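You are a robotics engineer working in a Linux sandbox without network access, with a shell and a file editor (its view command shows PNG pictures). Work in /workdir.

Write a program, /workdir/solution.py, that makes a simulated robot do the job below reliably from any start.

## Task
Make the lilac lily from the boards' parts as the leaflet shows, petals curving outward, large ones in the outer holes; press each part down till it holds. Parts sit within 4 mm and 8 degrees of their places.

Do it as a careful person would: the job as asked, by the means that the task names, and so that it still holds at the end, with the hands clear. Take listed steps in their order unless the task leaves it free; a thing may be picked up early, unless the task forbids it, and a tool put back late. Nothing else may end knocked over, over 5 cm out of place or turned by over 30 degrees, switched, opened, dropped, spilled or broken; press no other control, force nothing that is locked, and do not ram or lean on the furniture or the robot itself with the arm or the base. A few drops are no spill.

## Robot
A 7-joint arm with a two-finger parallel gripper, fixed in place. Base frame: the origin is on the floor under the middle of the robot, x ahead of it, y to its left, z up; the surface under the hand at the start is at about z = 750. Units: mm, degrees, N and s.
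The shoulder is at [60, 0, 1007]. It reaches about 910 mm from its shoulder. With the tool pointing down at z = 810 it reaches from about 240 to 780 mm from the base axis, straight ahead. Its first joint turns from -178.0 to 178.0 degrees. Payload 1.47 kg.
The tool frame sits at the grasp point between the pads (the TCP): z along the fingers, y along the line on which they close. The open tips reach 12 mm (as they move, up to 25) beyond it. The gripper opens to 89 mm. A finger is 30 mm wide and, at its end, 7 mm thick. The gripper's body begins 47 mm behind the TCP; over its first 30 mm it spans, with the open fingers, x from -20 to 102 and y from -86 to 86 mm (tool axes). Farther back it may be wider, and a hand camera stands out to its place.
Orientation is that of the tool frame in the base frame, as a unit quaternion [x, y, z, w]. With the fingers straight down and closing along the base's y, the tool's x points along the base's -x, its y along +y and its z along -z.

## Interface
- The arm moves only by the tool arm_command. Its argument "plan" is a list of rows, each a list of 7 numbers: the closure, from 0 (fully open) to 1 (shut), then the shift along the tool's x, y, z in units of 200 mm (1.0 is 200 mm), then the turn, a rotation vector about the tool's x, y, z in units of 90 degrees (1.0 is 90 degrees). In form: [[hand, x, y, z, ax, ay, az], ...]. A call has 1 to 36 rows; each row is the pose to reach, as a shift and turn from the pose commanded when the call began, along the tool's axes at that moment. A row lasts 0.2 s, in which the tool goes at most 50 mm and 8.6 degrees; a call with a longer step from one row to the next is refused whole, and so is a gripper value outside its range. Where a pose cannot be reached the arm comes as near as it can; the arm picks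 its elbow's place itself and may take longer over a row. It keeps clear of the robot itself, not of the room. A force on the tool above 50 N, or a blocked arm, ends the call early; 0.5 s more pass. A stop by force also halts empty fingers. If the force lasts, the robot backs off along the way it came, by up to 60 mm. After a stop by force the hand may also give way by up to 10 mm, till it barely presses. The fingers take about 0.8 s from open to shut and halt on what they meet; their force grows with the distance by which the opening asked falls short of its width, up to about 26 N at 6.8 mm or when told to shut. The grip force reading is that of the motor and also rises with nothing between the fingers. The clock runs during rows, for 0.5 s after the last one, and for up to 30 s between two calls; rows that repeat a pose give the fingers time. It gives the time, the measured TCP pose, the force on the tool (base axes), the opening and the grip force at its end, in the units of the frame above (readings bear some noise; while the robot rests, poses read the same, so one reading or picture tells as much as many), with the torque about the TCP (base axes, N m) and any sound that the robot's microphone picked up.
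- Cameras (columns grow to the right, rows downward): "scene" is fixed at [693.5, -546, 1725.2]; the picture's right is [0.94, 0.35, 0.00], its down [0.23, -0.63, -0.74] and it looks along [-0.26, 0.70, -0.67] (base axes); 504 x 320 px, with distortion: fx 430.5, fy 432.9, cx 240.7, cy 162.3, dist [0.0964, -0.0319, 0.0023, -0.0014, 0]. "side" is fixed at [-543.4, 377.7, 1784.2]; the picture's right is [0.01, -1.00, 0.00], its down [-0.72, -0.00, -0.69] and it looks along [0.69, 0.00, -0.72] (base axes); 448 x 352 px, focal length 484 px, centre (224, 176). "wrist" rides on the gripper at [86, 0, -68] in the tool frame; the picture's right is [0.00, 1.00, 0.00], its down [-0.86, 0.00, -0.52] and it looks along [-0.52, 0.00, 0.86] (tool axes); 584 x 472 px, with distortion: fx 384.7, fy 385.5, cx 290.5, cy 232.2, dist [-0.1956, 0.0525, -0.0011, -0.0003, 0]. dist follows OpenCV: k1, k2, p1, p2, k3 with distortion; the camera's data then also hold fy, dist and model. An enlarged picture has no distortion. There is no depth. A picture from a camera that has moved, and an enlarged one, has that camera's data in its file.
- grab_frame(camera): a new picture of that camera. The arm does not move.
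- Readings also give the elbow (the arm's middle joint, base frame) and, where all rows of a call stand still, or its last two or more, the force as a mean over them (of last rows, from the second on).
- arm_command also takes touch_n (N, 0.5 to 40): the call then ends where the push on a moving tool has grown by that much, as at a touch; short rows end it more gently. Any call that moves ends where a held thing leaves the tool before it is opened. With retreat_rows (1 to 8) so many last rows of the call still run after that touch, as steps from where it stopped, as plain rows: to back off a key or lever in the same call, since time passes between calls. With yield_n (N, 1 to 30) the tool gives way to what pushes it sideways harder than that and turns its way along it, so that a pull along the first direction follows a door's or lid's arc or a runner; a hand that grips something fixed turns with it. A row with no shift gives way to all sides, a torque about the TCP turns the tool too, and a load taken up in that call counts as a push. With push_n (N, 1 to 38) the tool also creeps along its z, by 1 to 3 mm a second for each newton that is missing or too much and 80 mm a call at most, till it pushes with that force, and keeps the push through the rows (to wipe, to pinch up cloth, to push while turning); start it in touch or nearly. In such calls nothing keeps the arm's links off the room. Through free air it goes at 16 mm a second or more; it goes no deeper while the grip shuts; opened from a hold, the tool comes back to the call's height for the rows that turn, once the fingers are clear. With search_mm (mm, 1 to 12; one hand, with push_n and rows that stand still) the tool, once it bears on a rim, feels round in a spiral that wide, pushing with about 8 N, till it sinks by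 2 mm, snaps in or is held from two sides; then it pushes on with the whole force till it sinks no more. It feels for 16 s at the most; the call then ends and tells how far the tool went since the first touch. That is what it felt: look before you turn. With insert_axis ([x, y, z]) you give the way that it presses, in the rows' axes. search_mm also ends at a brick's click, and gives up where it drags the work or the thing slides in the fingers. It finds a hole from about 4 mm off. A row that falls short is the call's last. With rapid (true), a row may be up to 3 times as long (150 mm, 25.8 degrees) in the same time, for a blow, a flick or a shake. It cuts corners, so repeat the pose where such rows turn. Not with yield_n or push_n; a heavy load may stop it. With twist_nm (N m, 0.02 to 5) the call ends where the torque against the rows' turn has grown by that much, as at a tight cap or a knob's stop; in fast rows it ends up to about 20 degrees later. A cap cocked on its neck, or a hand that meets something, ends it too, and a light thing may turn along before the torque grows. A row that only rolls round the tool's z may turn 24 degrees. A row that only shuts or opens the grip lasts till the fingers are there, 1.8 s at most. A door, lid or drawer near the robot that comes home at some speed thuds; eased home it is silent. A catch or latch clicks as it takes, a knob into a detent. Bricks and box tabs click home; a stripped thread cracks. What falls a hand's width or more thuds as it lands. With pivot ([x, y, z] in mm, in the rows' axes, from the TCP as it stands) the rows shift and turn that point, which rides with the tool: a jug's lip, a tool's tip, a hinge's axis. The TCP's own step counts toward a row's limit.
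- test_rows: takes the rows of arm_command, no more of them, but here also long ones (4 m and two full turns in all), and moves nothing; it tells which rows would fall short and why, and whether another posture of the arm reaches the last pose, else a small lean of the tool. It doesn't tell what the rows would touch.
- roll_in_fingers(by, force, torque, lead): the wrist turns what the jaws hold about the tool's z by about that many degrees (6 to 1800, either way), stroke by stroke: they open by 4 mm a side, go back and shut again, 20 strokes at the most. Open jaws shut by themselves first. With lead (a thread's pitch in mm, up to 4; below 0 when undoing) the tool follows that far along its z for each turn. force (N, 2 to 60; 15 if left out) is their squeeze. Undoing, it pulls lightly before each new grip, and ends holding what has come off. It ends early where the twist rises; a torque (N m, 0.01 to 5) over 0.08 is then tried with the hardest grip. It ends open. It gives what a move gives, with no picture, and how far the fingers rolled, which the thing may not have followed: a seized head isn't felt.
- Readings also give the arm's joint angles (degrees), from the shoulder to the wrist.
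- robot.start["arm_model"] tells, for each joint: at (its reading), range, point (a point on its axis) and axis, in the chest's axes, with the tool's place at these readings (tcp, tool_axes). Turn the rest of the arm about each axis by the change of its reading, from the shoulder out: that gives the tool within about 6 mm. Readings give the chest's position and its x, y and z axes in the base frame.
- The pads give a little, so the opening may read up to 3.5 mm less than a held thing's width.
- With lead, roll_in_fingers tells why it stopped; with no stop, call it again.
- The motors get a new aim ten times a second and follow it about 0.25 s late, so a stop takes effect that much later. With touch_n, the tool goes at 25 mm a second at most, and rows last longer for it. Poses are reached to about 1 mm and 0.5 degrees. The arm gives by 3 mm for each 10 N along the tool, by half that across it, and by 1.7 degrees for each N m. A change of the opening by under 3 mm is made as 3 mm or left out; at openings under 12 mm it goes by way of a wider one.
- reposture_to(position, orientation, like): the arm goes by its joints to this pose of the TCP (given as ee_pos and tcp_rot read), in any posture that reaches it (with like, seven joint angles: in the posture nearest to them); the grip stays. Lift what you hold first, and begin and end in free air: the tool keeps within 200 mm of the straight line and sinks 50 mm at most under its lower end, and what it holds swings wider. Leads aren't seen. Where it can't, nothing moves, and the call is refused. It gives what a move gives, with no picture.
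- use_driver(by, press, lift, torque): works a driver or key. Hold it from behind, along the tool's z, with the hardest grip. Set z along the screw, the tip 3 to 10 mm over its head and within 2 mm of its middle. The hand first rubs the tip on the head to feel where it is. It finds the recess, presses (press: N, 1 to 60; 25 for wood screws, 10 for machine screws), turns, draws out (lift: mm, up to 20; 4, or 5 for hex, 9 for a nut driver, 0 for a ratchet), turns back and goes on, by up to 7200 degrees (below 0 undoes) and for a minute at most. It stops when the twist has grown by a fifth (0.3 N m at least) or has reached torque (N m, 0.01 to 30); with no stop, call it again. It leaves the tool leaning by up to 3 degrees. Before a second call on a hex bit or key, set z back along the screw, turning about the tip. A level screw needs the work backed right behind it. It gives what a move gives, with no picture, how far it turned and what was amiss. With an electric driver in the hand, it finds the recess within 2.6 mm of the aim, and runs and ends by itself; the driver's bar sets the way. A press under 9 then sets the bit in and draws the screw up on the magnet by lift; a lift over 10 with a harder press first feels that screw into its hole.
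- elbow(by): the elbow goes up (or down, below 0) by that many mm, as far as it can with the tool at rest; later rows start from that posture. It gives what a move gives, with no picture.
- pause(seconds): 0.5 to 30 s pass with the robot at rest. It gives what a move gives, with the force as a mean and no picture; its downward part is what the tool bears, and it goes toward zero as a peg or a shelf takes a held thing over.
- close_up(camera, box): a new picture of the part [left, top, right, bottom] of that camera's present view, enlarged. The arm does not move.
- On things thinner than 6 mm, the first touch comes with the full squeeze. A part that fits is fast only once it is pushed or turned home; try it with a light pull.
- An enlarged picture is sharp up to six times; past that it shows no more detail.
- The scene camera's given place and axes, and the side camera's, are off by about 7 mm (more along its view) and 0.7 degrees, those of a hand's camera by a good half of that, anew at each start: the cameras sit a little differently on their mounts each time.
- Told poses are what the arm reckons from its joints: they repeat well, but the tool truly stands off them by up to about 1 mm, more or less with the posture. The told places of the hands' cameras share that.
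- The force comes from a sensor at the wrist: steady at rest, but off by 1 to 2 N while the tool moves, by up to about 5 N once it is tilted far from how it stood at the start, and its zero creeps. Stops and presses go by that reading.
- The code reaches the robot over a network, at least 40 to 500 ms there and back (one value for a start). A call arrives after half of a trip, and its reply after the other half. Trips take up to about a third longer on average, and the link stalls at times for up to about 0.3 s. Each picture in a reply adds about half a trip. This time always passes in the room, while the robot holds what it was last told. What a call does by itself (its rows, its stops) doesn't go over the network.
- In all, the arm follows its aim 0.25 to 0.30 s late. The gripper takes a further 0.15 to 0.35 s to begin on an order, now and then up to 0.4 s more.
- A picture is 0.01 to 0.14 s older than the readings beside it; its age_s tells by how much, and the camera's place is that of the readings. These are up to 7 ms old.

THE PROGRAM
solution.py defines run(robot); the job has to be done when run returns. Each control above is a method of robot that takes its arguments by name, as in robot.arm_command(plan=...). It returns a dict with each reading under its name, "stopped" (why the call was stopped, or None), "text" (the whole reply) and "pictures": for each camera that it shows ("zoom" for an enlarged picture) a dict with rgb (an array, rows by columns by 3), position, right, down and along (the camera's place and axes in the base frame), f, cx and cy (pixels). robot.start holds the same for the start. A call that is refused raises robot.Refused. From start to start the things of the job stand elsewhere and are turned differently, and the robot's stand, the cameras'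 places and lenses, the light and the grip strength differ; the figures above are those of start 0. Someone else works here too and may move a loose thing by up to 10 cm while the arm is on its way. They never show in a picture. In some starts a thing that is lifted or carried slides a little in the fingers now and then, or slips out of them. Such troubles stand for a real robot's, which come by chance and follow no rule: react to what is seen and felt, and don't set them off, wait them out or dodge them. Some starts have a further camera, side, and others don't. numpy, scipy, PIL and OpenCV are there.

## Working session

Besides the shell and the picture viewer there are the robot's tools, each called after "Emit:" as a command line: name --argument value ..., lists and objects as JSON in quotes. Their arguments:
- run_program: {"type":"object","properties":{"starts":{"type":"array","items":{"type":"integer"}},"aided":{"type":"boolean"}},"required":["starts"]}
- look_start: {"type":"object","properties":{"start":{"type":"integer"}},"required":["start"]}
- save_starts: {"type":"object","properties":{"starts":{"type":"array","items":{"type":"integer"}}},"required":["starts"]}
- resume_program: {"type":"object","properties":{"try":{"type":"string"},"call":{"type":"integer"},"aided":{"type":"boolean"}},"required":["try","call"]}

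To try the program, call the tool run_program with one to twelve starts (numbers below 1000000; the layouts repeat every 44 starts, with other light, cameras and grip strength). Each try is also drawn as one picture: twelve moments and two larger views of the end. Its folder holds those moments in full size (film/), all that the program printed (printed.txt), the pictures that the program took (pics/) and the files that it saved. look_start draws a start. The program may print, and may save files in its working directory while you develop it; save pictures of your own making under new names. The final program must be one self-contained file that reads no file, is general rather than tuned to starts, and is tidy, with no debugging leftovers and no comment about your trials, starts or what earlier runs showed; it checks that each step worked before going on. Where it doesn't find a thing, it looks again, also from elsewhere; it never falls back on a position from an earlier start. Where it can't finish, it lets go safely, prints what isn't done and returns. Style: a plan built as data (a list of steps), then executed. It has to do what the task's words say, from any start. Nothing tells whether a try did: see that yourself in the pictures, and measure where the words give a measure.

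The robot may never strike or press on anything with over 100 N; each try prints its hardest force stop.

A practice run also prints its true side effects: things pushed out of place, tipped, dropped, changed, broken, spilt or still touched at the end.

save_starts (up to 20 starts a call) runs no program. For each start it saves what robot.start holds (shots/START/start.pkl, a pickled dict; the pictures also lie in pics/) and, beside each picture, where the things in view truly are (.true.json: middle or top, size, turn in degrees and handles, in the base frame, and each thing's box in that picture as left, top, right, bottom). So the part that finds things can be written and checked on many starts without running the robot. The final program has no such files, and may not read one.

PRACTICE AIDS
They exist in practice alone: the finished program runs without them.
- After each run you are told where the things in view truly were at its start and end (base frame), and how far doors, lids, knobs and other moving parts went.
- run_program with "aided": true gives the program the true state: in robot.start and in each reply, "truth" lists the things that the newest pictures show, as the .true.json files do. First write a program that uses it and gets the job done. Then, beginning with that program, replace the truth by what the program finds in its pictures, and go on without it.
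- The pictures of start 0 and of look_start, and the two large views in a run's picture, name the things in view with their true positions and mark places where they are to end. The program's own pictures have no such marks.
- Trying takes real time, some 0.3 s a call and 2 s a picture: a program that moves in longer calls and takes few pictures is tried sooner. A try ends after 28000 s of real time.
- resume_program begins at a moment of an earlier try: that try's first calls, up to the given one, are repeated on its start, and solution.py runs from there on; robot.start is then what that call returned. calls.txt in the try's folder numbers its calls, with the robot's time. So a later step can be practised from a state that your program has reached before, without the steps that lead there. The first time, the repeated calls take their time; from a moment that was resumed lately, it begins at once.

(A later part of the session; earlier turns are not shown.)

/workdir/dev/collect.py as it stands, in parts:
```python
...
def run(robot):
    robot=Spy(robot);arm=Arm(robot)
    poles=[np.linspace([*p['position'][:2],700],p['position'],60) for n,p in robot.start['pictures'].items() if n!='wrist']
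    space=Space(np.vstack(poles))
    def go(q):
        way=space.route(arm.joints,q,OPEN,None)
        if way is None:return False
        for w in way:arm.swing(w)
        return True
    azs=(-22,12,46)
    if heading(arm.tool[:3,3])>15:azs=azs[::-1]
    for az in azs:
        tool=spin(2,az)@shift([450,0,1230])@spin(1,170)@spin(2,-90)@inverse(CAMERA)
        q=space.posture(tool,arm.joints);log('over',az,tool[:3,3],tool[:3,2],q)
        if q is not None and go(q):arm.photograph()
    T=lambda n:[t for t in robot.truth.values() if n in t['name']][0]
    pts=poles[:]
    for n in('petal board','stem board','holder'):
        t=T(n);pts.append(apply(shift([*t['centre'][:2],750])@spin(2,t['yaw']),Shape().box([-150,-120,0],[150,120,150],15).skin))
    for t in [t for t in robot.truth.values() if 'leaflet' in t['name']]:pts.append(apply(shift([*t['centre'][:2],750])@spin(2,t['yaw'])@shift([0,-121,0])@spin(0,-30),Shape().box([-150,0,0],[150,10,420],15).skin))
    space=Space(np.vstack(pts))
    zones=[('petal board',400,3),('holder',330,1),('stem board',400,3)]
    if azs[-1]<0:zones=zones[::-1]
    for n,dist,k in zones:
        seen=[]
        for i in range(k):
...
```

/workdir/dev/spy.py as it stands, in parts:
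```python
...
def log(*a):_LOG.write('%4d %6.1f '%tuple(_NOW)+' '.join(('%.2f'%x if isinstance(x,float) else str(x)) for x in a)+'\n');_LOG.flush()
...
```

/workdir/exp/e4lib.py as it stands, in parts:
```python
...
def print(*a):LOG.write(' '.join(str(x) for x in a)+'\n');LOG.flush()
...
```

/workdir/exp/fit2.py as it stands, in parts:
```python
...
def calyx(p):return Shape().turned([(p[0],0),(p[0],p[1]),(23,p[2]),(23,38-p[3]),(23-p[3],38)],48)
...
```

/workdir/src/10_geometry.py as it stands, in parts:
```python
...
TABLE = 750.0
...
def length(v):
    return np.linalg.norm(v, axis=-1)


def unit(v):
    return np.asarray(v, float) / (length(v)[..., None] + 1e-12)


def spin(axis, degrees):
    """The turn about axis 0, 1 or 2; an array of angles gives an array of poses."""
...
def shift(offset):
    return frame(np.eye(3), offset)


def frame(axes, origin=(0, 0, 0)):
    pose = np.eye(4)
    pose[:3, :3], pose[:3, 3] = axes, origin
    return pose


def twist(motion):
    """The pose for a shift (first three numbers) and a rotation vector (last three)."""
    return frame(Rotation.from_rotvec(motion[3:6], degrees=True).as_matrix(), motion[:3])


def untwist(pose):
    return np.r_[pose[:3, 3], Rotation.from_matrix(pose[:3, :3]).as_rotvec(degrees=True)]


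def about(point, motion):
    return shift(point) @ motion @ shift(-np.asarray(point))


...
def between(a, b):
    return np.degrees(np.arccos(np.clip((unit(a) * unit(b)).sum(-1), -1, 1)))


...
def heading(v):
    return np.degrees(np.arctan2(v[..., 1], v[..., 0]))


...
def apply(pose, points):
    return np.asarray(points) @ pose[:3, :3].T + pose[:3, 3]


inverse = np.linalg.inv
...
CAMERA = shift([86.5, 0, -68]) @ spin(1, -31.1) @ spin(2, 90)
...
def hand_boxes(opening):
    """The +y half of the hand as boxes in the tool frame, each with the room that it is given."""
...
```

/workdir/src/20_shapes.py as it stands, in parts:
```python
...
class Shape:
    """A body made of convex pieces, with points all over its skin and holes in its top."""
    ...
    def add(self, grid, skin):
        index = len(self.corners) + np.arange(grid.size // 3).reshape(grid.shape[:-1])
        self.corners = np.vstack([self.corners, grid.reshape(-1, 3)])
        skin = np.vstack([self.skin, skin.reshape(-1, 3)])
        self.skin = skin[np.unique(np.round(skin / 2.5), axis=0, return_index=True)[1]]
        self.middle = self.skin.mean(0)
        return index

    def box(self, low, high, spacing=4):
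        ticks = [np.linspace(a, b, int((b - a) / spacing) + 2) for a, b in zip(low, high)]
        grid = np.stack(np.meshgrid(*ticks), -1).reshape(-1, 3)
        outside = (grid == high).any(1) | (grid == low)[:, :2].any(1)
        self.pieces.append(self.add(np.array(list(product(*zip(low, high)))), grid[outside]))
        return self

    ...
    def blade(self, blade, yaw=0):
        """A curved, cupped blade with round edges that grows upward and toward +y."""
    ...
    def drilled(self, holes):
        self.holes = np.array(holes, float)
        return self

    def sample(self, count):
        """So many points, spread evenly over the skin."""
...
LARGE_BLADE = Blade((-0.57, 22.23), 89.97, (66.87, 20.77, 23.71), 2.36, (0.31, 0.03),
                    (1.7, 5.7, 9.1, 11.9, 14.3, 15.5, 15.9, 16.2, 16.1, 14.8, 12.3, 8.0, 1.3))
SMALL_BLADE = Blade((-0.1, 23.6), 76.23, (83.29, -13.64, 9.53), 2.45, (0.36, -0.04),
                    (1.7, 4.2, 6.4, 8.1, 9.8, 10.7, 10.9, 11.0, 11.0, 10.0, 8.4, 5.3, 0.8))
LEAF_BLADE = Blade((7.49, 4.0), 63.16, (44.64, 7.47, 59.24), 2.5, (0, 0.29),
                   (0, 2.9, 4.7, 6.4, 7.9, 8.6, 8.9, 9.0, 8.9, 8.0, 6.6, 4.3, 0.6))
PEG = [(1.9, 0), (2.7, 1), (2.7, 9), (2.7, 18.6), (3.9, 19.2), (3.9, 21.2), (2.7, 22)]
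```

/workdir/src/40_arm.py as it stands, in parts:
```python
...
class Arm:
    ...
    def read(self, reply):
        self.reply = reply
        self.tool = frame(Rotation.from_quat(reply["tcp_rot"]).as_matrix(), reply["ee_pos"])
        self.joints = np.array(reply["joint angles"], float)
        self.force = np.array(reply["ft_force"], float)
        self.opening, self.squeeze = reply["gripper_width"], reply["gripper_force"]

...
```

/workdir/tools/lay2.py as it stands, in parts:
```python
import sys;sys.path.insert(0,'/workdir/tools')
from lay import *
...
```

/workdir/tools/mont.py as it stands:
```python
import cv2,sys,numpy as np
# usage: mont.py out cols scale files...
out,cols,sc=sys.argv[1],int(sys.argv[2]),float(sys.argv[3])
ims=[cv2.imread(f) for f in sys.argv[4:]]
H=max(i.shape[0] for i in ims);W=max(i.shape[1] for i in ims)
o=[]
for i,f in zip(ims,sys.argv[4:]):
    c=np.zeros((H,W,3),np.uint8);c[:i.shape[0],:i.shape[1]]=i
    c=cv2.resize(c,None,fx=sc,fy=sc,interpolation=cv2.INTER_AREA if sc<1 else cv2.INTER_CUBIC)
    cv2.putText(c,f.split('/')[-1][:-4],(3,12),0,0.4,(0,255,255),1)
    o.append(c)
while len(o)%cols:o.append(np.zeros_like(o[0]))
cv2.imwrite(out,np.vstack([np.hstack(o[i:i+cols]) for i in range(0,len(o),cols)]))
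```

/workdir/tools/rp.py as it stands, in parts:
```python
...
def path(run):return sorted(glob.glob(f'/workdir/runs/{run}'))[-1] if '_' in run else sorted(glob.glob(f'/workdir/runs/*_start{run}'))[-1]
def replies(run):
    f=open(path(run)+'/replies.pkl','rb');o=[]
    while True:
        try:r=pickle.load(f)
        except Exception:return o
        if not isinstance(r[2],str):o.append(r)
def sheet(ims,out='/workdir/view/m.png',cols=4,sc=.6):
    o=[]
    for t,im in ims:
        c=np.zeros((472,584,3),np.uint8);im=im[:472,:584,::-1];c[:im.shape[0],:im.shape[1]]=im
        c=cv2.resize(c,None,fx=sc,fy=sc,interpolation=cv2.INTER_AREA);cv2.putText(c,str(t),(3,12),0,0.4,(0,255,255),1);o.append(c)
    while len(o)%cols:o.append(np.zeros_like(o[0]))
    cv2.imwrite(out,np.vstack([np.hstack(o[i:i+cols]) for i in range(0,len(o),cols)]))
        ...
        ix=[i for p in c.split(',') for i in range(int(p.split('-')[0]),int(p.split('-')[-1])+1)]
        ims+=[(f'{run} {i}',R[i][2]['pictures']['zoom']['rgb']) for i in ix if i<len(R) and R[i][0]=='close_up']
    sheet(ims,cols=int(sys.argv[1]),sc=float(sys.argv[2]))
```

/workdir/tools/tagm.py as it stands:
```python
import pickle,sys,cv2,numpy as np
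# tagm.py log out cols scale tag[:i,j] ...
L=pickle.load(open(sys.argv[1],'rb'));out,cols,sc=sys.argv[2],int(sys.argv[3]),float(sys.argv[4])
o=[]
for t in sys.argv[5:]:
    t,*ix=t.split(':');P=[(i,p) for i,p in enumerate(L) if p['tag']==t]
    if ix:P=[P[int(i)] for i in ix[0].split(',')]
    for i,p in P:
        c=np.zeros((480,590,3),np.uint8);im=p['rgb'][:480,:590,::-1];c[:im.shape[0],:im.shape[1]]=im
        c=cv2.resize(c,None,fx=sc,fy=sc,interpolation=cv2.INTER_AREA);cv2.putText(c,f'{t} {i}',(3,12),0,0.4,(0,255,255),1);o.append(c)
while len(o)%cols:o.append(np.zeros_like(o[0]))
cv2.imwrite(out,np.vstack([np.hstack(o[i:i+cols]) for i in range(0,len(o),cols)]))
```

```bash
cd /workdir
cat > /tmp/c.py <<'E'
import sys;sys.path.insert(0,'/workdir/tools')
from rp import *
exec(open('/workdir/src/10_geometry.py').read());np.set_printoptions(precision=2,suppress=True,linewidth=200)
D=[]
for s in (0,19,4,6,10,13,23,24,7,17,28):
    C={};d=[]
    for n,kw,r in replies(str(s)):
        if 'ee_pos' in r:T=frame(Rotation.from_quat(r['tcp_rot']).as_matrix(),r['ee_pos'])
        if n!='close_up':continue
        p=r['pictures']['zoom'];cam=frame(np.c_[p['right'],p['down'],p['along']],p['position']);d.append(untwist(inverse(T@CAMERA)@cam))
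        im=cv2.blur(p['rgb'],(3,3))
        for t in r['truth']:
            o={'iron stem holder':[('grey',[0,35,-9]),('grey',[0,-35,-9]),('table',[0,80,-25]),('table',[0,-80,-25])],'green lily calyx':[('green',[0,0,5])],'stem board':[('wood',[-60,-40,-10])],'large lily petal':[('lilac',[0,-12,18])]}.get(t['name'],[])
            if t['name']=='large lily petal' and t['tilt']>10:continue
            for k,off in o:
                x=apply(inverse(cam)@shift(t['centre'])@spin(2,t['yaw']),off);u=(x[:2]/x[2]*p['f']+[p['cx'],p['cy']]).astype(int)
                if 0<u[0]<580 and 0<u[1]<300:C.setdefault(k,[]).append(im[u[1],u[0]].astype(float))
    f=lambda c:'g%3d-%3d r%.2f b%.2f'%(*np.percentile(c[:,1],[15,85]),np.median(c[:,0]/c[:,1]),np.median(c[:,2]/c[:,1]))
    print(s,' | '.join(k+' '+f(np.array(C[k])) for k in ('grey','table','wood','green','lilac') if k in C));D+=d
print(np.mean(D,0),np.std(D,0),p['f'],p['cx'],p['cy'],p['position'],p['right'])
E
python /tmp/c.py
```

```text
0 grey g103-116 r1.03 b0.93 | table g 39- 57 r1.07 b0.83 | wood g 94-103 r1.31 b0.63 | green g 60- 97 r0.62 b0.60
19 grey g118-134 r0.98 b1.00 | table g 46- 53 r1.02 b0.92 | wood g122-132 r1.24 b0.69 | green g124-138 r0.59 b0.66 | lilac g119-166 r1.22 b1.32
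4 grey g112-135 r0.95 b0.99 | table g 40-128 r0.98 b0.93 | wood g120-127 r1.22 b0.68 | green g 79-117 r0.53 b0.63 | lilac g119-133 r1.19 b1.36
6 grey g117-147 r0.98 b0.94 | table g 46- 57 r1.02 b0.88 | wood g124-142 r1.25 b0.64 | green g 50-130 r0.55 b0.59
10 grey g113-144 r0.94 b0.98 | table g 44- 60 r0.96 b0.91 | wood g109-122 r1.20 b0.68 | green g 82-103 r0.55 b0.62
13 grey g135-155 r0.99 b0.99 | table g 44- 58 r1.00 b0.91 | wood g134-142 r1.26 b0.68 | green g122-150 r0.56 b0.63 | lilac g154-177 r1.20 b1.34
23 grey g114-137 r0.91 b1.04 | table g 42- 56 r0.92 b0.97 | wood g121-129 r1.18 b0.70 | green g 87-110 r0.54 b0.66
24 grey g112-130 r0.96 b0.99 | table g 47- 51 r0.98 b0.92 | wood g113-124 r1.23 b0.68 | green g 98-117 r0.55 b0.64 | lilac g125-142 r1.18 b1.32
7 grey g125-139 r0.98 b0.97 | table g 46- 51 r1.00 b0.87 | wood g125-135 r1.20 b0.66 | green g114-118 r0.53 b0.59
17 grey g142-162 r0.93 b1.08 | table g 57- 64 r0.94 b1.00 | wood g123-129 r1.19 b0.74 | green g 65-129 r0.52 b0.69 | lilac g153-177 r1.14 b1.36
28 grey g136-149 r0.97 b0.99 | table g 53- 61 r0.98 b0.91 | wood g 94-129 r0.61 b0.64 | green g103-125 r0.59 b0.67 | lilac g143-171 r1.19 b1.31
[ 0.05 -0.07  0.06 -0.02  0.01 -0.04] [0.63 0.54 0.38 0.07 0.1  0.08] 318.1 289.8 232.5 [ 707.9  257.1 1109.1] [ 0.87 -0.5  -0.  ]
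```

```bash
cd /workdir && python - <<'E'
s=open('src/20_shapes.py').read()
s=s.replace('''        self.pieces.append(self.add(np.array(list(product(*zip(low, high)))), grid[outside]))
''','''        corners = np.array(list(product(*map(np.linspace, low, high, (5, 5, 2)))))
        self.pieces.append(self.add(corners, grid[outside]))
''')
open('src/20_shapes.py','w').write(s)
E
cat > src/25_kinds.py <<'E'
# ---------------------------------------------------------------- the things of the job

def lilac(r, g, b):
    return (r + b > 2.22 * g + 4) & (b > 0.93 * r)


def green(r, g, b):
    return (r + b < 1.58 * g - 2) & (r < 0.87 * g)


def wood(r, g, b):
    return (r - b > 0.34 * g + 3) & (r > 1.06 * g) & (r < 1.8 * g)


def pale(r, g, b):
    bright = g > np.clip(1.8 * np.percentile(g, 15), 65, 110)
    return bright & (abs(r - b) < 0.27 * g) & (abs(r + b - 2 * g) < 0.18 * g)


def ring(radius, first, height):
    return [apply(spin(2, first + yaw), [radius, 0, height]) for yaw in (0, 120, 240)]


def board():
    return Shape().box((-120, -75, 6), (120, 75, 8), 5)


# How far a thing may be from where it is thought to be: shifts, turns, squash.
LOOSE = (15, 15, 15, 20, 20, 20, 0)
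FLAT = (15, 15, 0.1, 0.05, 0.05, 10, 0)

Kind = namedtuple("Kind", "name colour shape freedom")
HOLDER = Kind("holder", pale, Shape().turned([(55, 10), (55, 15), (54, 16), (13, 16), (13, 50)], 64)
              .drilled([(0, 0, 47.5)]), FLAT)
PETAL_BOARD = Kind("petal board", wood, board().box((-87, 3, 8), (87, 27, 26))
                   .box((-87, -57, 8), (87, -33, 26))
                   .drilled(list(product((-75, 0, 75), (15, -45), [24.5]))), FLAT)
STEM_BOARD = Kind("stem board", wood, board().box((-97, 23, 8), (-73, 47, 36))
                  .box((58, -52, 8), (82, -28, 26)).box((32, 35, 8), (38, 41, 24))
                  .box((-13, -38, 8), (-7, -32, 24))
                  .drilled([(-85, 35, 34.5), (70, -40, 24.5)]), FLAT)
STEM = Kind("stem", green, Shape().turned([(3, 0), (3, 25), (3, 53), (6, 59), (6, 75), (3, 75.1),
                                           (3, 95), (3, 115), (3, 139), (2.2, 140)]), LOOSE)
LEAVES = Kind("leaf pair", green, Shape().turned([(7, 0), (7, 10), (7, 20)], 24)
              .blade(LEAF_BLADE, 90).blade(LEAF_BLADE, -90).drilled([(0, 0, 18.5)]), LOOSE)
CALYX = Kind("calyx", green, Shape().turned([(7.5, 0), (7.5, 10), (23, 18), (23, 38)], 40)
             .drilled(ring(16.5, 90, 36.5) + ring(10.5, 30, 36.5) + [(0, 0, 36.5)]), LOOSE)
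LARGE = Kind("large petal", lilac, Shape().turned(PEG).blade(LARGE_BLADE), LOOSE)
SMALL = Kind("small petal", lilac, Shape().turned(PEG).blade(SMALL_BLADE), LOOSE)
STAMENS = Kind("stamen bunch", pale,
               Shape().turned(PEG + [(3, 40), (3, 56), (9.5, 92), (10, 100), (8, 104)]), LOOSE)


class Thing:
    """One thing of a kind. While it is held, it may be squashed to `scale` along `pinch`."""

    def __init__(self, kind, pose):
        self.kind, self.pose = kind, pose
        self.pinch, self.scale = X, 1.0

    @property
    def placing(self):
        squash = frame(np.eye(3) + (self.scale - 1) * np.outer(self.pinch, self.pinch))
        return self.pose @ about(self.kind.shape.middle, squash)

    @property
    def middle(self):
        return apply(self.pose, self.kind.shape.middle)

    @property
    def skin(self):
        return apply(self.placing, self.kind.shape.skin)


E
cat > src/30_vision.py <<'E'
# ---------------------------------------------------------------- vision

HOLE_PATCH = np.array([(x, y, 0) for x, y in product(np.linspace(-5.5, 5.5, 15), repeat=2)
                       if np.hypot(x, y) < 5.7])


class View:
    """A wrist picture. `mount` is the correction of the camera's place, shared by all views."""

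    def __init__(self, picture, opening, mount):
        self.rgb = cv2.GaussianBlur(picture["rgb"].astype(np.float32), (0, 0), 0.7)
        self.size = np.array(self.rgb.shape[1::-1])
        self.focus, self.centre = picture["f"], np.array([picture["cx"], picture["cy"]]) - 0.5
        self.told, self.mount = camera_pose(picture), mount
        self.masks, self.fields = {}, {}
        low, high, _ = hand_boxes(opening)
        boxes = [np.array(list(product(*zip(a - 2, b + 2)))) * [1, side, 1]
                 for a, b in zip(low[:4], high[:4]) for side in (1, -1)]
        self.fingers = self.paint(apply(self.told @ inverse(CAMERA), np.vstack(boxes)),
                                  np.arange(64).reshape(8, 8))

    @property
    def pose(self):
        return self.told @ self.mount

    def project(self, points):
        """Pixels and depths of points of the base frame."""
        pose = self.pose
        seen = (points - pose[:3, 3]) @ pose[:3, :3]
        depth = np.maximum(seen[..., 2], 10)
        return seen[..., :2] / depth[..., None] * self.focus + self.centre, depth

    def read(self, image, pixels):
        column, row = np.moveaxis(np.round(pixels).astype(int).clip(0, self.size - 1), -1, 0)
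        return image[row, column]

    def shows(self, pixels, blind=None):
        inside = ((pixels > 5) & (pixels < self.size - 6)).all(-1)
        return inside & (self.read(self.fingers if blind is None else blind, pixels) == 0)

    def paint(self, corners, pieces):
        image = np.zeros(self.rgb.shape[:2], np.uint8)
        pixels = np.round(self.project(corners)[0] * 16).astype(np.int32)
        for piece in pieces:
            cv2.fillConvexPoly(image, cv2.convexHull(pixels[piece]), 1, 8, 4)
        return image

    def silhouette(self, thing):
        return self.paint(apply(thing.placing, thing.kind.shape.corners), thing.kind.shape.pieces)

    def mask(self, colour):
        if colour not in self.masks:
            found = colour(*np.moveaxis(self.rgb, -1, 0))
            self.masks[colour] = cv2.medianBlur(found.astype(np.uint8), 3)
        return self.masks[colour]

    def field(self, colour):
        """The distance from each pixel to the colour, and its slopes."""
        if colour not in self.fields:
            mask = self.mask(colour)
            outside, inside = (cv2.distanceTransform(m, cv2.DIST_L2, 5).clip(0, 999)
                               for m in (1 - mask, mask))
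            distance = cv2.GaussianBlur(outside - inside, (0, 0), 1)
            self.fields[colour] = np.dstack([distance, *np.gradient(distance)[::-1]])
        return self.fields[colour]

    def blind_to(self, thing, others, fingers=True):
        """Where the outline of a thing cannot be told from the fingers or from other things."""
        blind = np.zeros_like(self.fingers)
        depth = self.project(thing.middle)[1]
        for other in others:
            hides = other.kind.freedom is LOOSE and self.project(other.middle)[1] < depth
            if other is not thing and (hides or other.kind.colour is thing.kind.colour):
                blind |= self.silhouette(other)
        blind = cv2.dilate(blind, None, iterations=int(1.5 * self.focus / depth) + 1)
        return blind | self.fingers if fingers else blind

    def edge_offsets(self, thing, blind, reach):
        """Outline pixels with their depths and normals, and how far outside them the edge is."""
        pixels, depths = self.project(apply(thing.placing, thing.kind.shape.corners))
        scale = self.focus / depths.mean()
        points, normals = [np.zeros((0, 2))], [np.zeros((0, 2))]
        for line in cv2.findContours(self.silhouette(thing), cv2.RETR_LIST, cv2.CHAIN_APPROX_NONE)[0]:
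            if len(line) > 20:
                index = np.arange(0, len(line), int(np.clip(2 * scale, 2, 12)))
                near = line[(index + np.arange(-3, 4)[:, None]) % len(line), 0]
                points.append(near[2:5].mean(0))
                normals.append(unit((near[-1] - near[0])[:, ::-1] * [-1, 1]))
        points, normals = np.vstack(points), np.vstack(normals)
        shown = self.shows(points, blind)
        points, normals = points[shown], normals[shown]
        if not len(points):
            return np.zeros((0, 6))
        span = int(min(reach * scale, 80)) + 6
        steps = np.arange(-span, span + 1)
        grid = (points[:, None] + normals[:, None] * steps[:, None]).astype(np.float32)
        inside = self.read(self.mask(thing.kind.colour), grid) > 0
        leaves = inside[:, 3:-5] & ~inside[:, 4:-4]
        nearest = np.where(leaves, abs(steps[4:-4] - 0.5), np.inf).argmin(1)[:, None]
        window = nearest + np.arange(1, 6)
        contrast = length(np.diff(cv2.remap(self.rgb, grid, None, cv2.INTER_LINEAR), axis=1))
        weight = np.take_along_axis(contrast, window, 1) ** 4 + 1e-9
        offsets = (weight * (steps[window] + 0.5)).sum(1) / weight.sum(1)
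        return np.c_[points, depths[cKDTree(pixels).query(points)[1]], normals,
                     np.where(leaves.any(1), offsets, np.nan)]

    def hole_offsets(self, thing, blind):
        """The same for the dark middles of a thing's holes, along columns and along rows."""
        holes = thing.kind.shape.holes
        pixels, depths = self.project(apply(thing.placing, holes))
        patches = self.project(apply(thing.placing, holes[:, None] + HOLE_PATCH))[0]
        shown = self.shows(patches, blind).all(1)
        if not shown.any() or between(thing.pose[:3, 2], self.pose[:3, 3] - thing.middle) > 62:
            return np.zeros((0, 6))
        light = cv2.remap(self.rgb, patches.astype(np.float32), None, cv2.INTER_LINEAR).sum(2) + 1
        dark = np.maximum(0, 0.65 - light / np.percentile(light, 85, axis=1)[:, None]) + 1e-9
        offsets = (dark[..., None] * patches).sum(1) / dark.sum(1)[:, None] - pixels
        offsets[dark.mean(1) < 0.03] = np.nan
        return np.vstack([np.c_[pixels, depths, 0 * pixels + way, offsets @ way][shown]
                          for way in np.eye(2)])

    def evidence(self, thing, blind, reach):
        """Points of a thing, the ways in which they are seen to be off, by how far, and how surely."""
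        edges, holes = self.edge_offsets(thing, blind, reach), self.hole_offsets(thing, blind)
        rows = np.vstack([edges, np.repeat(holes, 12 if thing.kind.freedom is FLAT else 2, 0)])
        rays, depths, normals = (rows[:, :2] - self.centre) / self.focus, rows[:, 2], rows[:, 3:5]
        points = apply(self.pose, np.c_[rays, np.ones(len(rays))] * depths[:, None])
        ways = np.c_[normals, -(normals * rays).sum(1)] @ self.pose[:3, :3].T
        return points, ways, rows[:, 5] * depths / self.focus, 0.5 + 0.7 * depths / self.focus


def camera_pose(picture):
    axes = Rotation.from_matrix(np.c_[picture["right"], picture["down"], picture["along"]])
    return frame(axes.as_matrix(), picture["position"])


class Fit:
    """Moves things, as one body, until their outlines and holes match the views."""

    def __init__(self, things, views, others=(), freedom=None, held=False):
        self.things = things
        self.sights = [(thing, view, view.blind_to(thing, others, fingers=not held))
                       for thing in things for view in views]
        self.stiffness = 1 / (np.array(freedom or things[0].kind.freedom) + 1e-5) ** 2
        self.motion = np.zeros(7)
        self.match = 0.0

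    def equations(self, reach):
        """Normal equations in the body's shift, turn and squash, and the camera's shift and turn."""
        matrix = np.diag(np.r_[self.stiffness, np.zeros(6)])
        vector = np.r_[-self.stiffness * self.motion, np.zeros(6)]
        matched, total = 0, 10
        for thing, view, blind in self.sights:
            points, ways, offsets, noise = view.evidence(thing, blind, reach)
            offsets = np.nan_to_num(offsets, nan=1e6)
            arms, pinch = points - self.things[0].middle, thing.pose[:3, :3] @ thing.pinch
            axes, eye = view.pose[:3, :3], view.pose[:3, 3]
            slopes = np.c_[ways, np.radians(np.cross(arms, ways)), (ways @ pinch) * (arms @ pinch),
                           -ways @ axes, -np.radians(np.cross(points - eye, ways)) @ axes]
            weights = 1 / (noise * (1 + (offsets / (0.4 * noise + 0.4 * reach)) ** 2)) ** 2
            matrix += slopes.T * weights @ slopes
            vector += slopes.T * weights @ offsets
            matched, total = matched + (abs(offsets) < noise).sum(), total + len(offsets)
        self.match = matched / total
        return matrix, vector

    def step(self, motion):
        self.motion += motion
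        change = about(self.things[0].middle, twist(motion))
        for thing in self.things:
            thing.pose = change @ thing.pose
            thing.scale *= np.exp(motion[6])

    def solve(self, reach=6):
        """Returns the share of the visible outline that matches."""
        for span in [*np.geomspace(reach, 1, int(4 + reach / 2)), 1]:
            matrix, vector = self.equations(span)
            self.step(np.linalg.solve(matrix[:7, :7], vector[:7]))
        return self.match


def calibrate(mount, things, views, reach):
    """Fits the camera's mount together with all the things, and corrects it in place."""
    fits = [Fit([thing], views, things) for thing in things]
    stiffness = 1 / np.array([4, 4, 6, 0.5, 0.5, 0.5]) ** 2
    for span in np.geomspace(reach, 1, 8):
        total, pull, parts = np.diag(stiffness), -stiffness * untwist(mount), []
        for fit in fits:
            matrix, vector = fit.equations(span)
            parts.append(np.linalg.solve(matrix[:7, :7], np.c_[matrix[:7, 7:], vector[:7]]))
            total += matrix[7:, 7:] - matrix[7:, :7] @ parts[-1][:, :6]
            pull += vector[7:] - matrix[7:, :7] @ parts[-1][:, 6]
        motion = np.linalg.solve(total, pull)
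        mount[:] = mount @ twist(motion)
        for fit, part in zip(fits, parts):
            fit.step(part[:, 6] - part[:, :6] @ motion)


def coloured_share(views, colour, points):
    """For each point, the share of the views showing it that see the colour there, and their number."""
    hits = count = 0
    for view in views:
        pixels = view.project(points)[0]
        shown = view.shows(pixels)
        hits, count = hits + shown * view.read(view.mask(colour), pixels), count + shown
    return hits / np.maximum(count, 1), count


def find_patch(views, colour, height, pattern, yaws, allowed):
    """The pose on the table at which a pattern (above 0: the colour, below 0: not it) fits best."""
    grid = np.stack(np.meshgrid(np.arange(-100.0, 1100, 4), np.arange(-900.0, 900, 4),
                                [TABLE + height], indexing="ij"), -1)[:, :, 0]
    share, count = coloured_share(views, colour, grid)
    permitted = allowed(grid)
    local = grid[:101, :101] - grid[50, 50]
    best = (0, None)
    for yaw in yaws:
        weights = pattern(*np.moveaxis(apply(spin(2, -yaw), local)[..., :2], -1, 0))
        score = permitted
        for image, zone in ((share, weights > 0), ((count > 0) - share, weights < 0)):
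            score = score * cv2.filter2D(image, -1, zone / zone.sum(), borderType=cv2.BORDER_CONSTANT)
        if score.max() > best[0]:
            spot = grid[np.unravel_index(score.argmax(), score.shape)] - height * Z
            best = (score.max(), shift(spot) @ spin(2, yaw))
    return best


def guesses(kind, views, turns, spots, keep):
    """Draws many poses into the kind's colour at once; returns the best distinct ones as things."""
    points = kind.shape.sample(36) - kind.shape.middle
    for softness in np.geomspace(12, 1.5, 20):
        arms = points @ turns.transpose(0, 2, 1)
        matrix, vector, cost = 0.5 * np.eye(6), 0, 0
        for view in views:
            pixels, depths = view.project(arms + spots[:, None])
            field, shown = view.read(view.field(kind.colour), pixels), view.shows(pixels)
            misses = np.maximum(field[..., 0] * depths / view.focus, 0) * shown
            inward = -(field[..., 1:] * (pixels - view.centre)).sum(-1) / view.focus
            ways = np.dstack([field[..., 1:], inward]) @ view.pose[:3, :3].T
            slopes = np.dstack([ways, np.cross(arms, ways) / 30])
            weighted = slopes.transpose(0, 2, 1) * ((misses > 0) / (1 + (misses / softness) ** 2))[:, None]
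            matrix, vector = matrix + weighted @ slopes, vector - weighted @ misses[..., None]
            cost = cost + (np.minimum(misses, 4) + 0.7 * ~shown).mean(1)
        motion = 1.3 * np.linalg.solve(matrix, vector)[..., 0]
        order = cost.argsort()[:max(60, int(0.92 * len(cost)))]
        spots = (spots + motion[:, :3])[order]
        turns = (Rotation.from_rotvec(motion[:, 3:] / 30).as_matrix() @ turns)[order]
    found = []
    for turn, spot in zip(turns, spots):
        thing = Thing(kind, frame(turn, spot) @ shift(-kind.shape.middle))
        if len(found) < keep and not any(alike(thing, other) for other in found):
            found.append(thing)
    return found


def alike(a, b):
    same_axis = between(a.pose[:3, 2], b.pose[:3, 2]) < 30
    return same_axis and cKDTree(a.skin).query(b.skin[::9])[0].max() < 10


def recognise(kinds, views, spot, others):
    """The thing of one of these kinds that best explains what is at a spot, and its match."""
    best = (0, None)
    turns = Rotation.random(260, random_state=1).as_matrix()
    for kind in kinds:
        anchors = np.resize(kind.shape.sample(13) - kind.shape.middle, (260, 3, 1))
        for thing in guesses(kind, views, turns, spot - 0.5 * (turns @ anchors)[..., 0], 5):
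            match = Fit([thing], views, others).solve()
            if kind is CALYX:
                match, thing = best_yaw(thing, views, others)
            if match > best[0] and thing.skin[:, 2].min() > TABLE - 6:
                best = (match, thing)
    return best


def best_yaw(calyx, views, others):
    turned = [Thing(CALYX, calyx.pose @ spin(2, yaw)) for yaw in range(0, 120, 20)]
    return max(((Fit([thing], views, others).solve(2), thing) for thing in turned),
               key=lambda option: option[0])


def discover(wanted, views, centre, radius, known):
    """Finds things of the wanted kinds, all of one colour, near a spot and apart from known ones."""
    wanted, found, colour = list(wanted), [], wanted[0].colour
    across = np.arange(-radius, radius, 4.0)
    cells = np.stack(np.meshgrid(centre[0] + across, centre[1] + across,
                                 TABLE + np.arange(3.0, 125, 4)), -1).reshape(-1, 3)
    cells = cells[length((cells - centre)[:, :2]) < radius]
    share, count = coloured_share(views, colour, cells)
    cells = cells[(share > 0.74) & (count >= max(2, 0.6 * len(views)))]

    def apart(points, thing, distance):
        return cKDTree(thing.skin).query(points, distance_upper_bound=distance + 1)[0] > distance

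    for thing in known:
        if thing.kind.colour is colour:
            cells = cells[apart(cells, thing, 10)]
    untried, options = cells, []
    for _ in range(8 + 5 * len(wanted)):
        options.sort(key=lambda option: option[0])
        if options and options[-1][0] > (SURE if len(untried) > 6 else LIKELY):
            thing = options.pop()[1]
            found.append(thing)
            wanted.remove(thing.kind)
            untried = untried[apart(untried, thing, 10)]
            options = [(Fit([other], views, known + found).solve(3), other) for _, other in options
                       if other.kind in wanted and apart(other.skin, thing, 4).mean() > 0.7]
        elif wanted and len(untried) > 6:
            seeds = untried[::len(untried) // 500 + 1]
            seed = seeds[cKDTree(untried).query_ball_point(seeds, 22, return_length=True).argmax()]
            match, thing = recognise(dict.fromkeys(wanted), views, seed, known + found)
            untried = untried[length(untried - seed) > 22]
            if match > 0.8 * LIKELY and all(apart(thing.skin, other, 3).mean() > 0.7
                                            for other in known + found if other.kind.colour is colour):
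                options.append((match, thing))
                untried = untried[apart(untried, thing, 5)]
    return found


SURE, LIKELY = 0.72, 0.5


E
cat > dev/off.py <<'E'
import sys,glob,time;sys.path.insert(0,'/workdir/tools')
from rp import *
for f in sorted(glob.glob('/workdir/src/*.py')):exec(compile(open(f).read(),f,'exec'))
np.set_printoptions(precision=1,suppress=True,linewidth=200)
NAME={'holder':'stem holder','petal board':'petal board','stem board':'stem board','stem':'taped lily','leaf pair':'leaf pair','calyx':'calyx','large petal':'large lily','small petal':'small lily','stamen bunch':'lily stamen'}
def truths(R):
    T={}
    for n,kw,r in R:
        for t in r.get('truth') or []:T[t['name'],tuple(t['centre'])]=t
    return list(T.values())
def centre(th):
    c=th.kind.shape.corners;m=(c.min(0)+c.max(0))/2
    if th.kind.freedom is FLAT:m[2]=c[:,2].max()/2
    return apply(th.pose,m)
def err(th,T):
    c=centre(th);t=[t for t in T if NAME[th.kind.name] in t['name']]
    if not t:return np.full(4,np.nan)
    t=min(t,key=lambda t:length(c-t['centre']));return np.r_[c-t['centre'],between(th.pose[:3,2],Z)-t['tilt']]
def overlay(v,things):
    im=v.rgb.clip(0,255).astype(np.uint8).copy()
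    for t in things:
        cv2.drawContours(im,cv2.findContours(v.silhouette(t),cv2.RETR_LIST,cv2.CHAIN_APPROX_NONE)[0],-1,(255,0,0),1)
        for p in v.project(apply(t.placing,t.kind.shape.holes))[0]:cv2.circle(im,tuple(np.round(p).astype(int).clip(-999,999)),1,(255,255,0),-1)
    return im
E
cat > /tmp/p.py <<'E'
exec(open('/workdir/dev/off.py').read())
def rect(x,y,a,b,m):return 2*((abs(x)<a)&(abs(y)<b))-1*((abs(x)<a+m)&(abs(y)<b+m))
ims=[]
for s in sys.argv[1:]:
    R=replies('01[67]_start'+s);T=truths(R);mount=np.eye(4);t0=time.time()
    V=[View(r['pictures']['zoom'],88.8,mount) for n,k,r in R if n=='close_up'];O=V[:3]
    near=lambda g:(length(g[...,:2])>300)&(length(g[...,:2])<850)
    s1,a=find_patch(O,wood,8,lambda x,y:rect(x,y,120,75,20),range(0,180,4),near)
    s2,b=find_patch(O,wood,8,lambda x,y:rect(x,y,120,75,20),range(0,180,4),lambda g:near(g)&(length(g-a[:3,3])>280))
    a,b=sorted([a,b],key=lambda p:-heading(p[:3,3]));row=shift((a+b)[:3,3]/2)@spin(2,heading(b[:3,3]-a[:3,3]))
    a,b=[p if p[:3,0]@row[:3,0]>0 else p@spin(2,180) for p in (a,b)]
    s3,h=find_patch(O,pale,16,lambda x,y:2*(np.hypot(x,y)<55)-1*(np.hypot(x,y)<75),[0],lambda g:length(g-row[:3,3])<230)
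    s4,l=find_patch(O,pale,0,lambda x,y:2*((abs(x)<140+.15*y)&(y>0)&(y<90))-1*((abs(x)<175)&(y>-30)&(y<90)),heading(row[:3,0])+np.arange(-24,25,3),lambda g:length(g-apply(row,200*Y))<220)
    lt=[t for t in T if 'leaflet' in t['name']]
    print(s,'scores %.2f %.2f %.2f %.2f'%(s1,s2,s3,s4),'H',apply(inverse(row),h[:3,3])[:2],'L',untwist(inverse(row)@l)[[0,1,5]],untwist(inverse(shift(lt[0]['centre'])@spin(2,lt[0]['yaw']))@l)[[0,1,5]] if lt else '','%.1fs'%(time.time()-t0))
    if len(V)<10:continue
    th=[Thing(PETAL_BOARD,a),Thing(STEM_BOARD,b),Thing(HOLDER,h)]
    calibrate(mount,th,V,14);print('  mount',untwist(mount)*[1,1,1,10,10,10])
    A,B=sorted([V[3:6],V[7:10]],key=lambda v:length(sum(x.pose[:3,3] for x in v)/3-a[:3,3]))
    th+=discover([LARGE]*3+[SMALL]*3,A,a[:3,3],270,th);t1=time.time()
    th+=discover([STEM,LEAVES,CALYX],B,b[:3,3],250,th)
    th+=discover([STAMENS],B,b[:3,3],130,th);t2=time.time()
    calibrate(mount,th,V,3);print('  mount',untwist(mount)*[1,1,1,10,10,10],'%.1f %.1f %.1fs'%(t1-t0,t2-t1,time.time()-t2))
    print('  ',len(th),' '.join('%s%s%.2f'%(t.kind.name[:2]+t.kind.name[-1],err(t,T),Fit([t],A if t.kind.colour is lilac else B if t.kind.freedom is LOOSE else V,th,[0]*7).solve(1)) for t in th))
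    ims+=[(s,overlay(v,th)) for v in (A[0],B[0])];pickle.dump((mount,l,[(t.kind.name,t.pose) for t in th]),open(f'/workdir/dev/scene{s}.pkl','wb'))
sheet(ims,cols=2,sc=1.3)
E
python /tmp/p.py 0 13
```

```text
0 scores 0.83 0.67 0.94 0.79 H [15.9  2.7] L [-102.4  216.1   -3. ] [  -4.4 -130.8    1.6] 1.2s
  mount [-0.5 -3.5 -3.5  4.9 -0.4  2.7]
  mount [-0.4 -3.5 -3.7  4.9 -0.5  2.7] 5.0 2.3 1.2s
   12 ped[-0.4  1.   0.2  0. ]0.66 std[ 0.1  0.6 -0.1  0. ]0.38 hor[-0.6  0.5  0.1  0. ]0.67 lal[0.5 0.6 1.6 0.8]0.82 lal[0.2 0.3 2.  0.4]0.75 sml[-0.4  0.4  3.1  1.2]0.82 sml[-0.4  0.2  0.8 -1.2]0.68 sml[-0.2  0.   0.6  0.5]0.62 lal[-0.2  0.7  2.4  1.3]0.61 cax[  0.7   0.2  17.7 177.9]0.77 ler[0.5 0.1 1.1 0.4]0.75 stm[-0.2  0.2 -0.1 -0.1]0.74
13 scores 0.78 0.57 0.90 0.77 H [  2.3 115.9] L [-103.3  208.6   -3. ] [   2.2 -123.7    0.2] 1.1s
  mount [-2.1  3.1 -3.3 -1.2 -4.9  0.9]
  mount [-2.2  3.5 -3.5 -0.7 -4.8  1.1] 2.9 2.0 1.2s
   13 ped[-1.7  0.6  0.3  0. ]0.85 std[-1.6  0.9 -0.1  0.1]0.79 hor[-1.4  0.4  0.1  0. ]0.74 lal[-2.   0.8  0.9  0.6]0.85 lal[-1.9  0.3  0.9  0.1]0.92 lal[-1.2 -0.2  0.8  0.2]0.93 sml[-1.8 -0.2  1.1  0.3]0.78 sml[-1.2 -0.   1.4 -0.6]0.74 sml[-1.8  0.   0.8  0. ]0.77 cax[-1.5  0.9  1.  -0.3]0.76 ler[-1.   1.6  0.1  0.2]0.75 stm[-1.4  0.4 -0.6 -0.2]0.73 sth[-0.9  1.   1.3  0.6]0.57
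```

View /workdir/view/m.png

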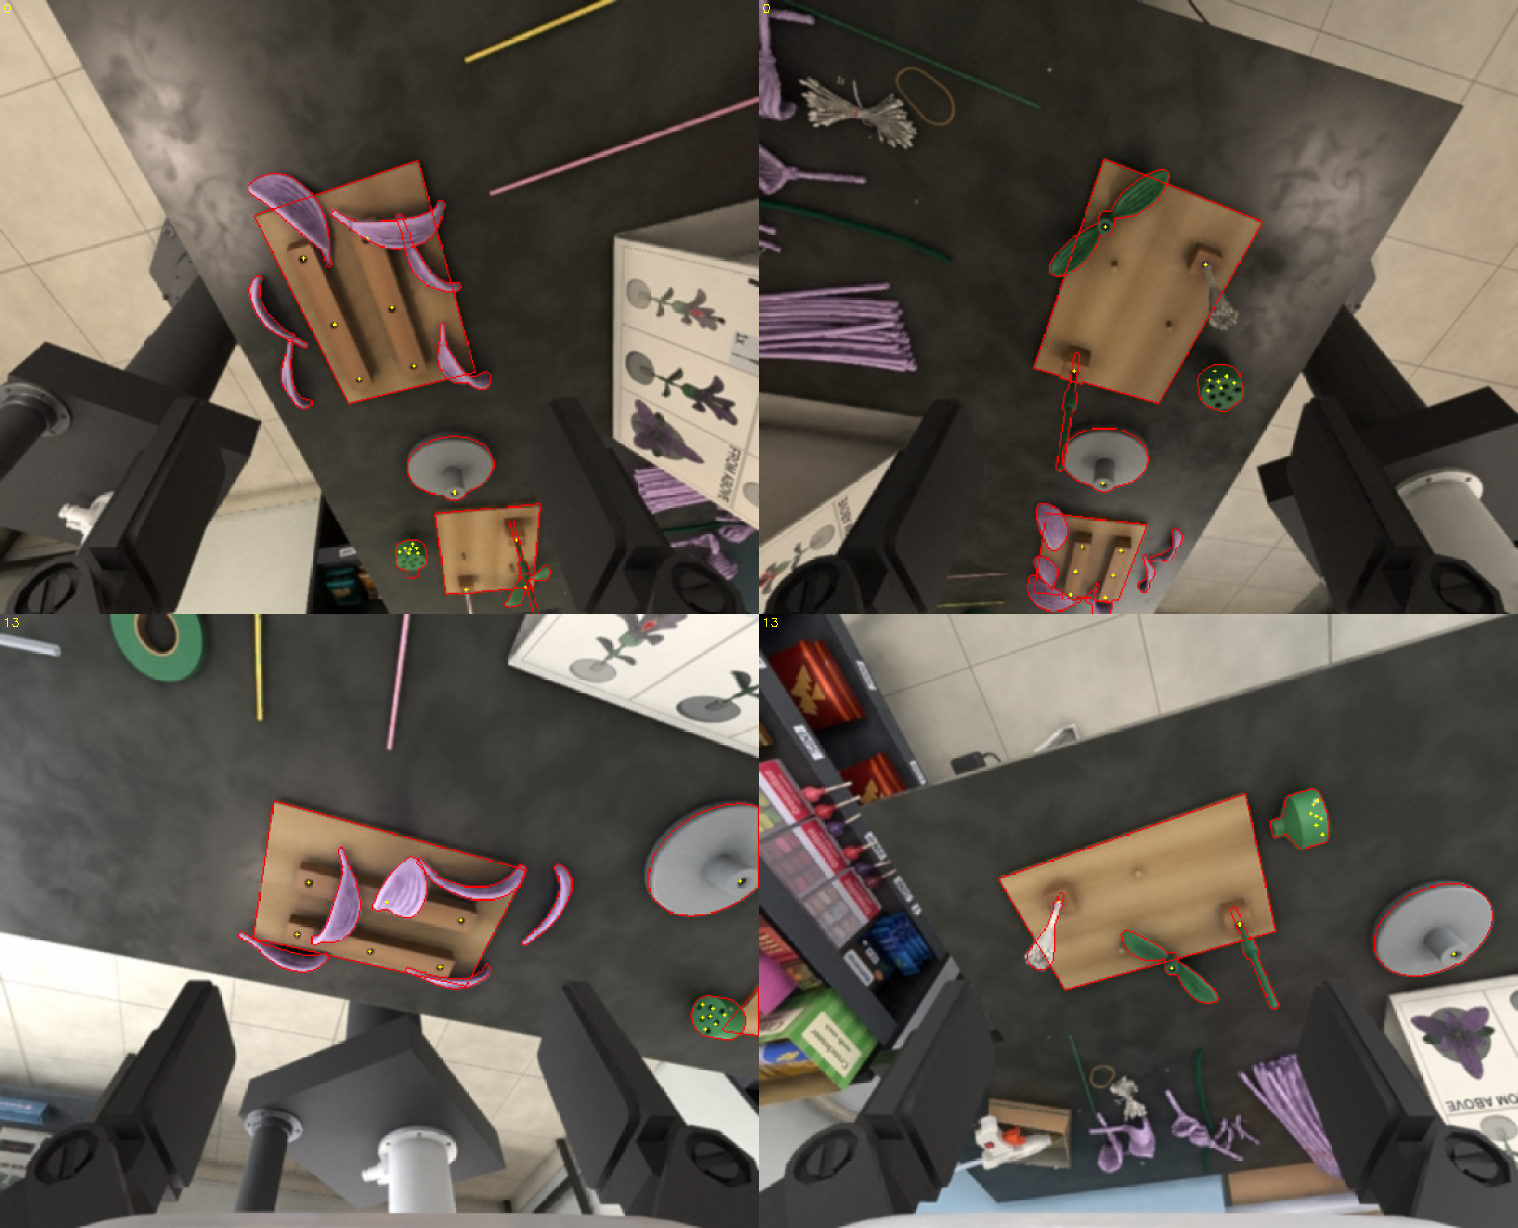

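```bash
cd /workdir && cat > /tmp/q.py <<'E'
exec(open('/workdir/dev/off.py').read())
rows=[]
for s in (0,19,4,6,10,13,23,24,7,17,28):
    R=replies('01[67]_start%d'%s);T=truths(R);c=np.array([t for t in T if 'lily stamen' in t['name']][0]['centre'])
    V=[View(r['pictures']['zoom'],88.8,np.eye(4)) for n,k,r in R if n=='close_up']
    V=sorted(V[3:6]+V[7:],key=lambda v:length(v.project(c)[0]-v.centre))[:3]
    rows.append(np.vstack([cv2.resize(cv2.getRectSubPix(v.rgb.astype(np.uint8),(90,90),tuple(map(float,v.project(c+15*Z)[0]))),None,fx=1.6,fy=1.6,interpolation=cv2.INTER_CUBIC) for v in V]))
cv2.imwrite('/workdir/view/a.png',np.hstack(rows)[...,::-1])
E
python /tmp/q.py; python tools/tagm.py runs/005_start24/log.pkl view/b.png 3 .9 stamen:0,2 l4:0; python tools/mont.py view/m.png 1 1 view/a.png view/b.png
```

```text
(no output)
```

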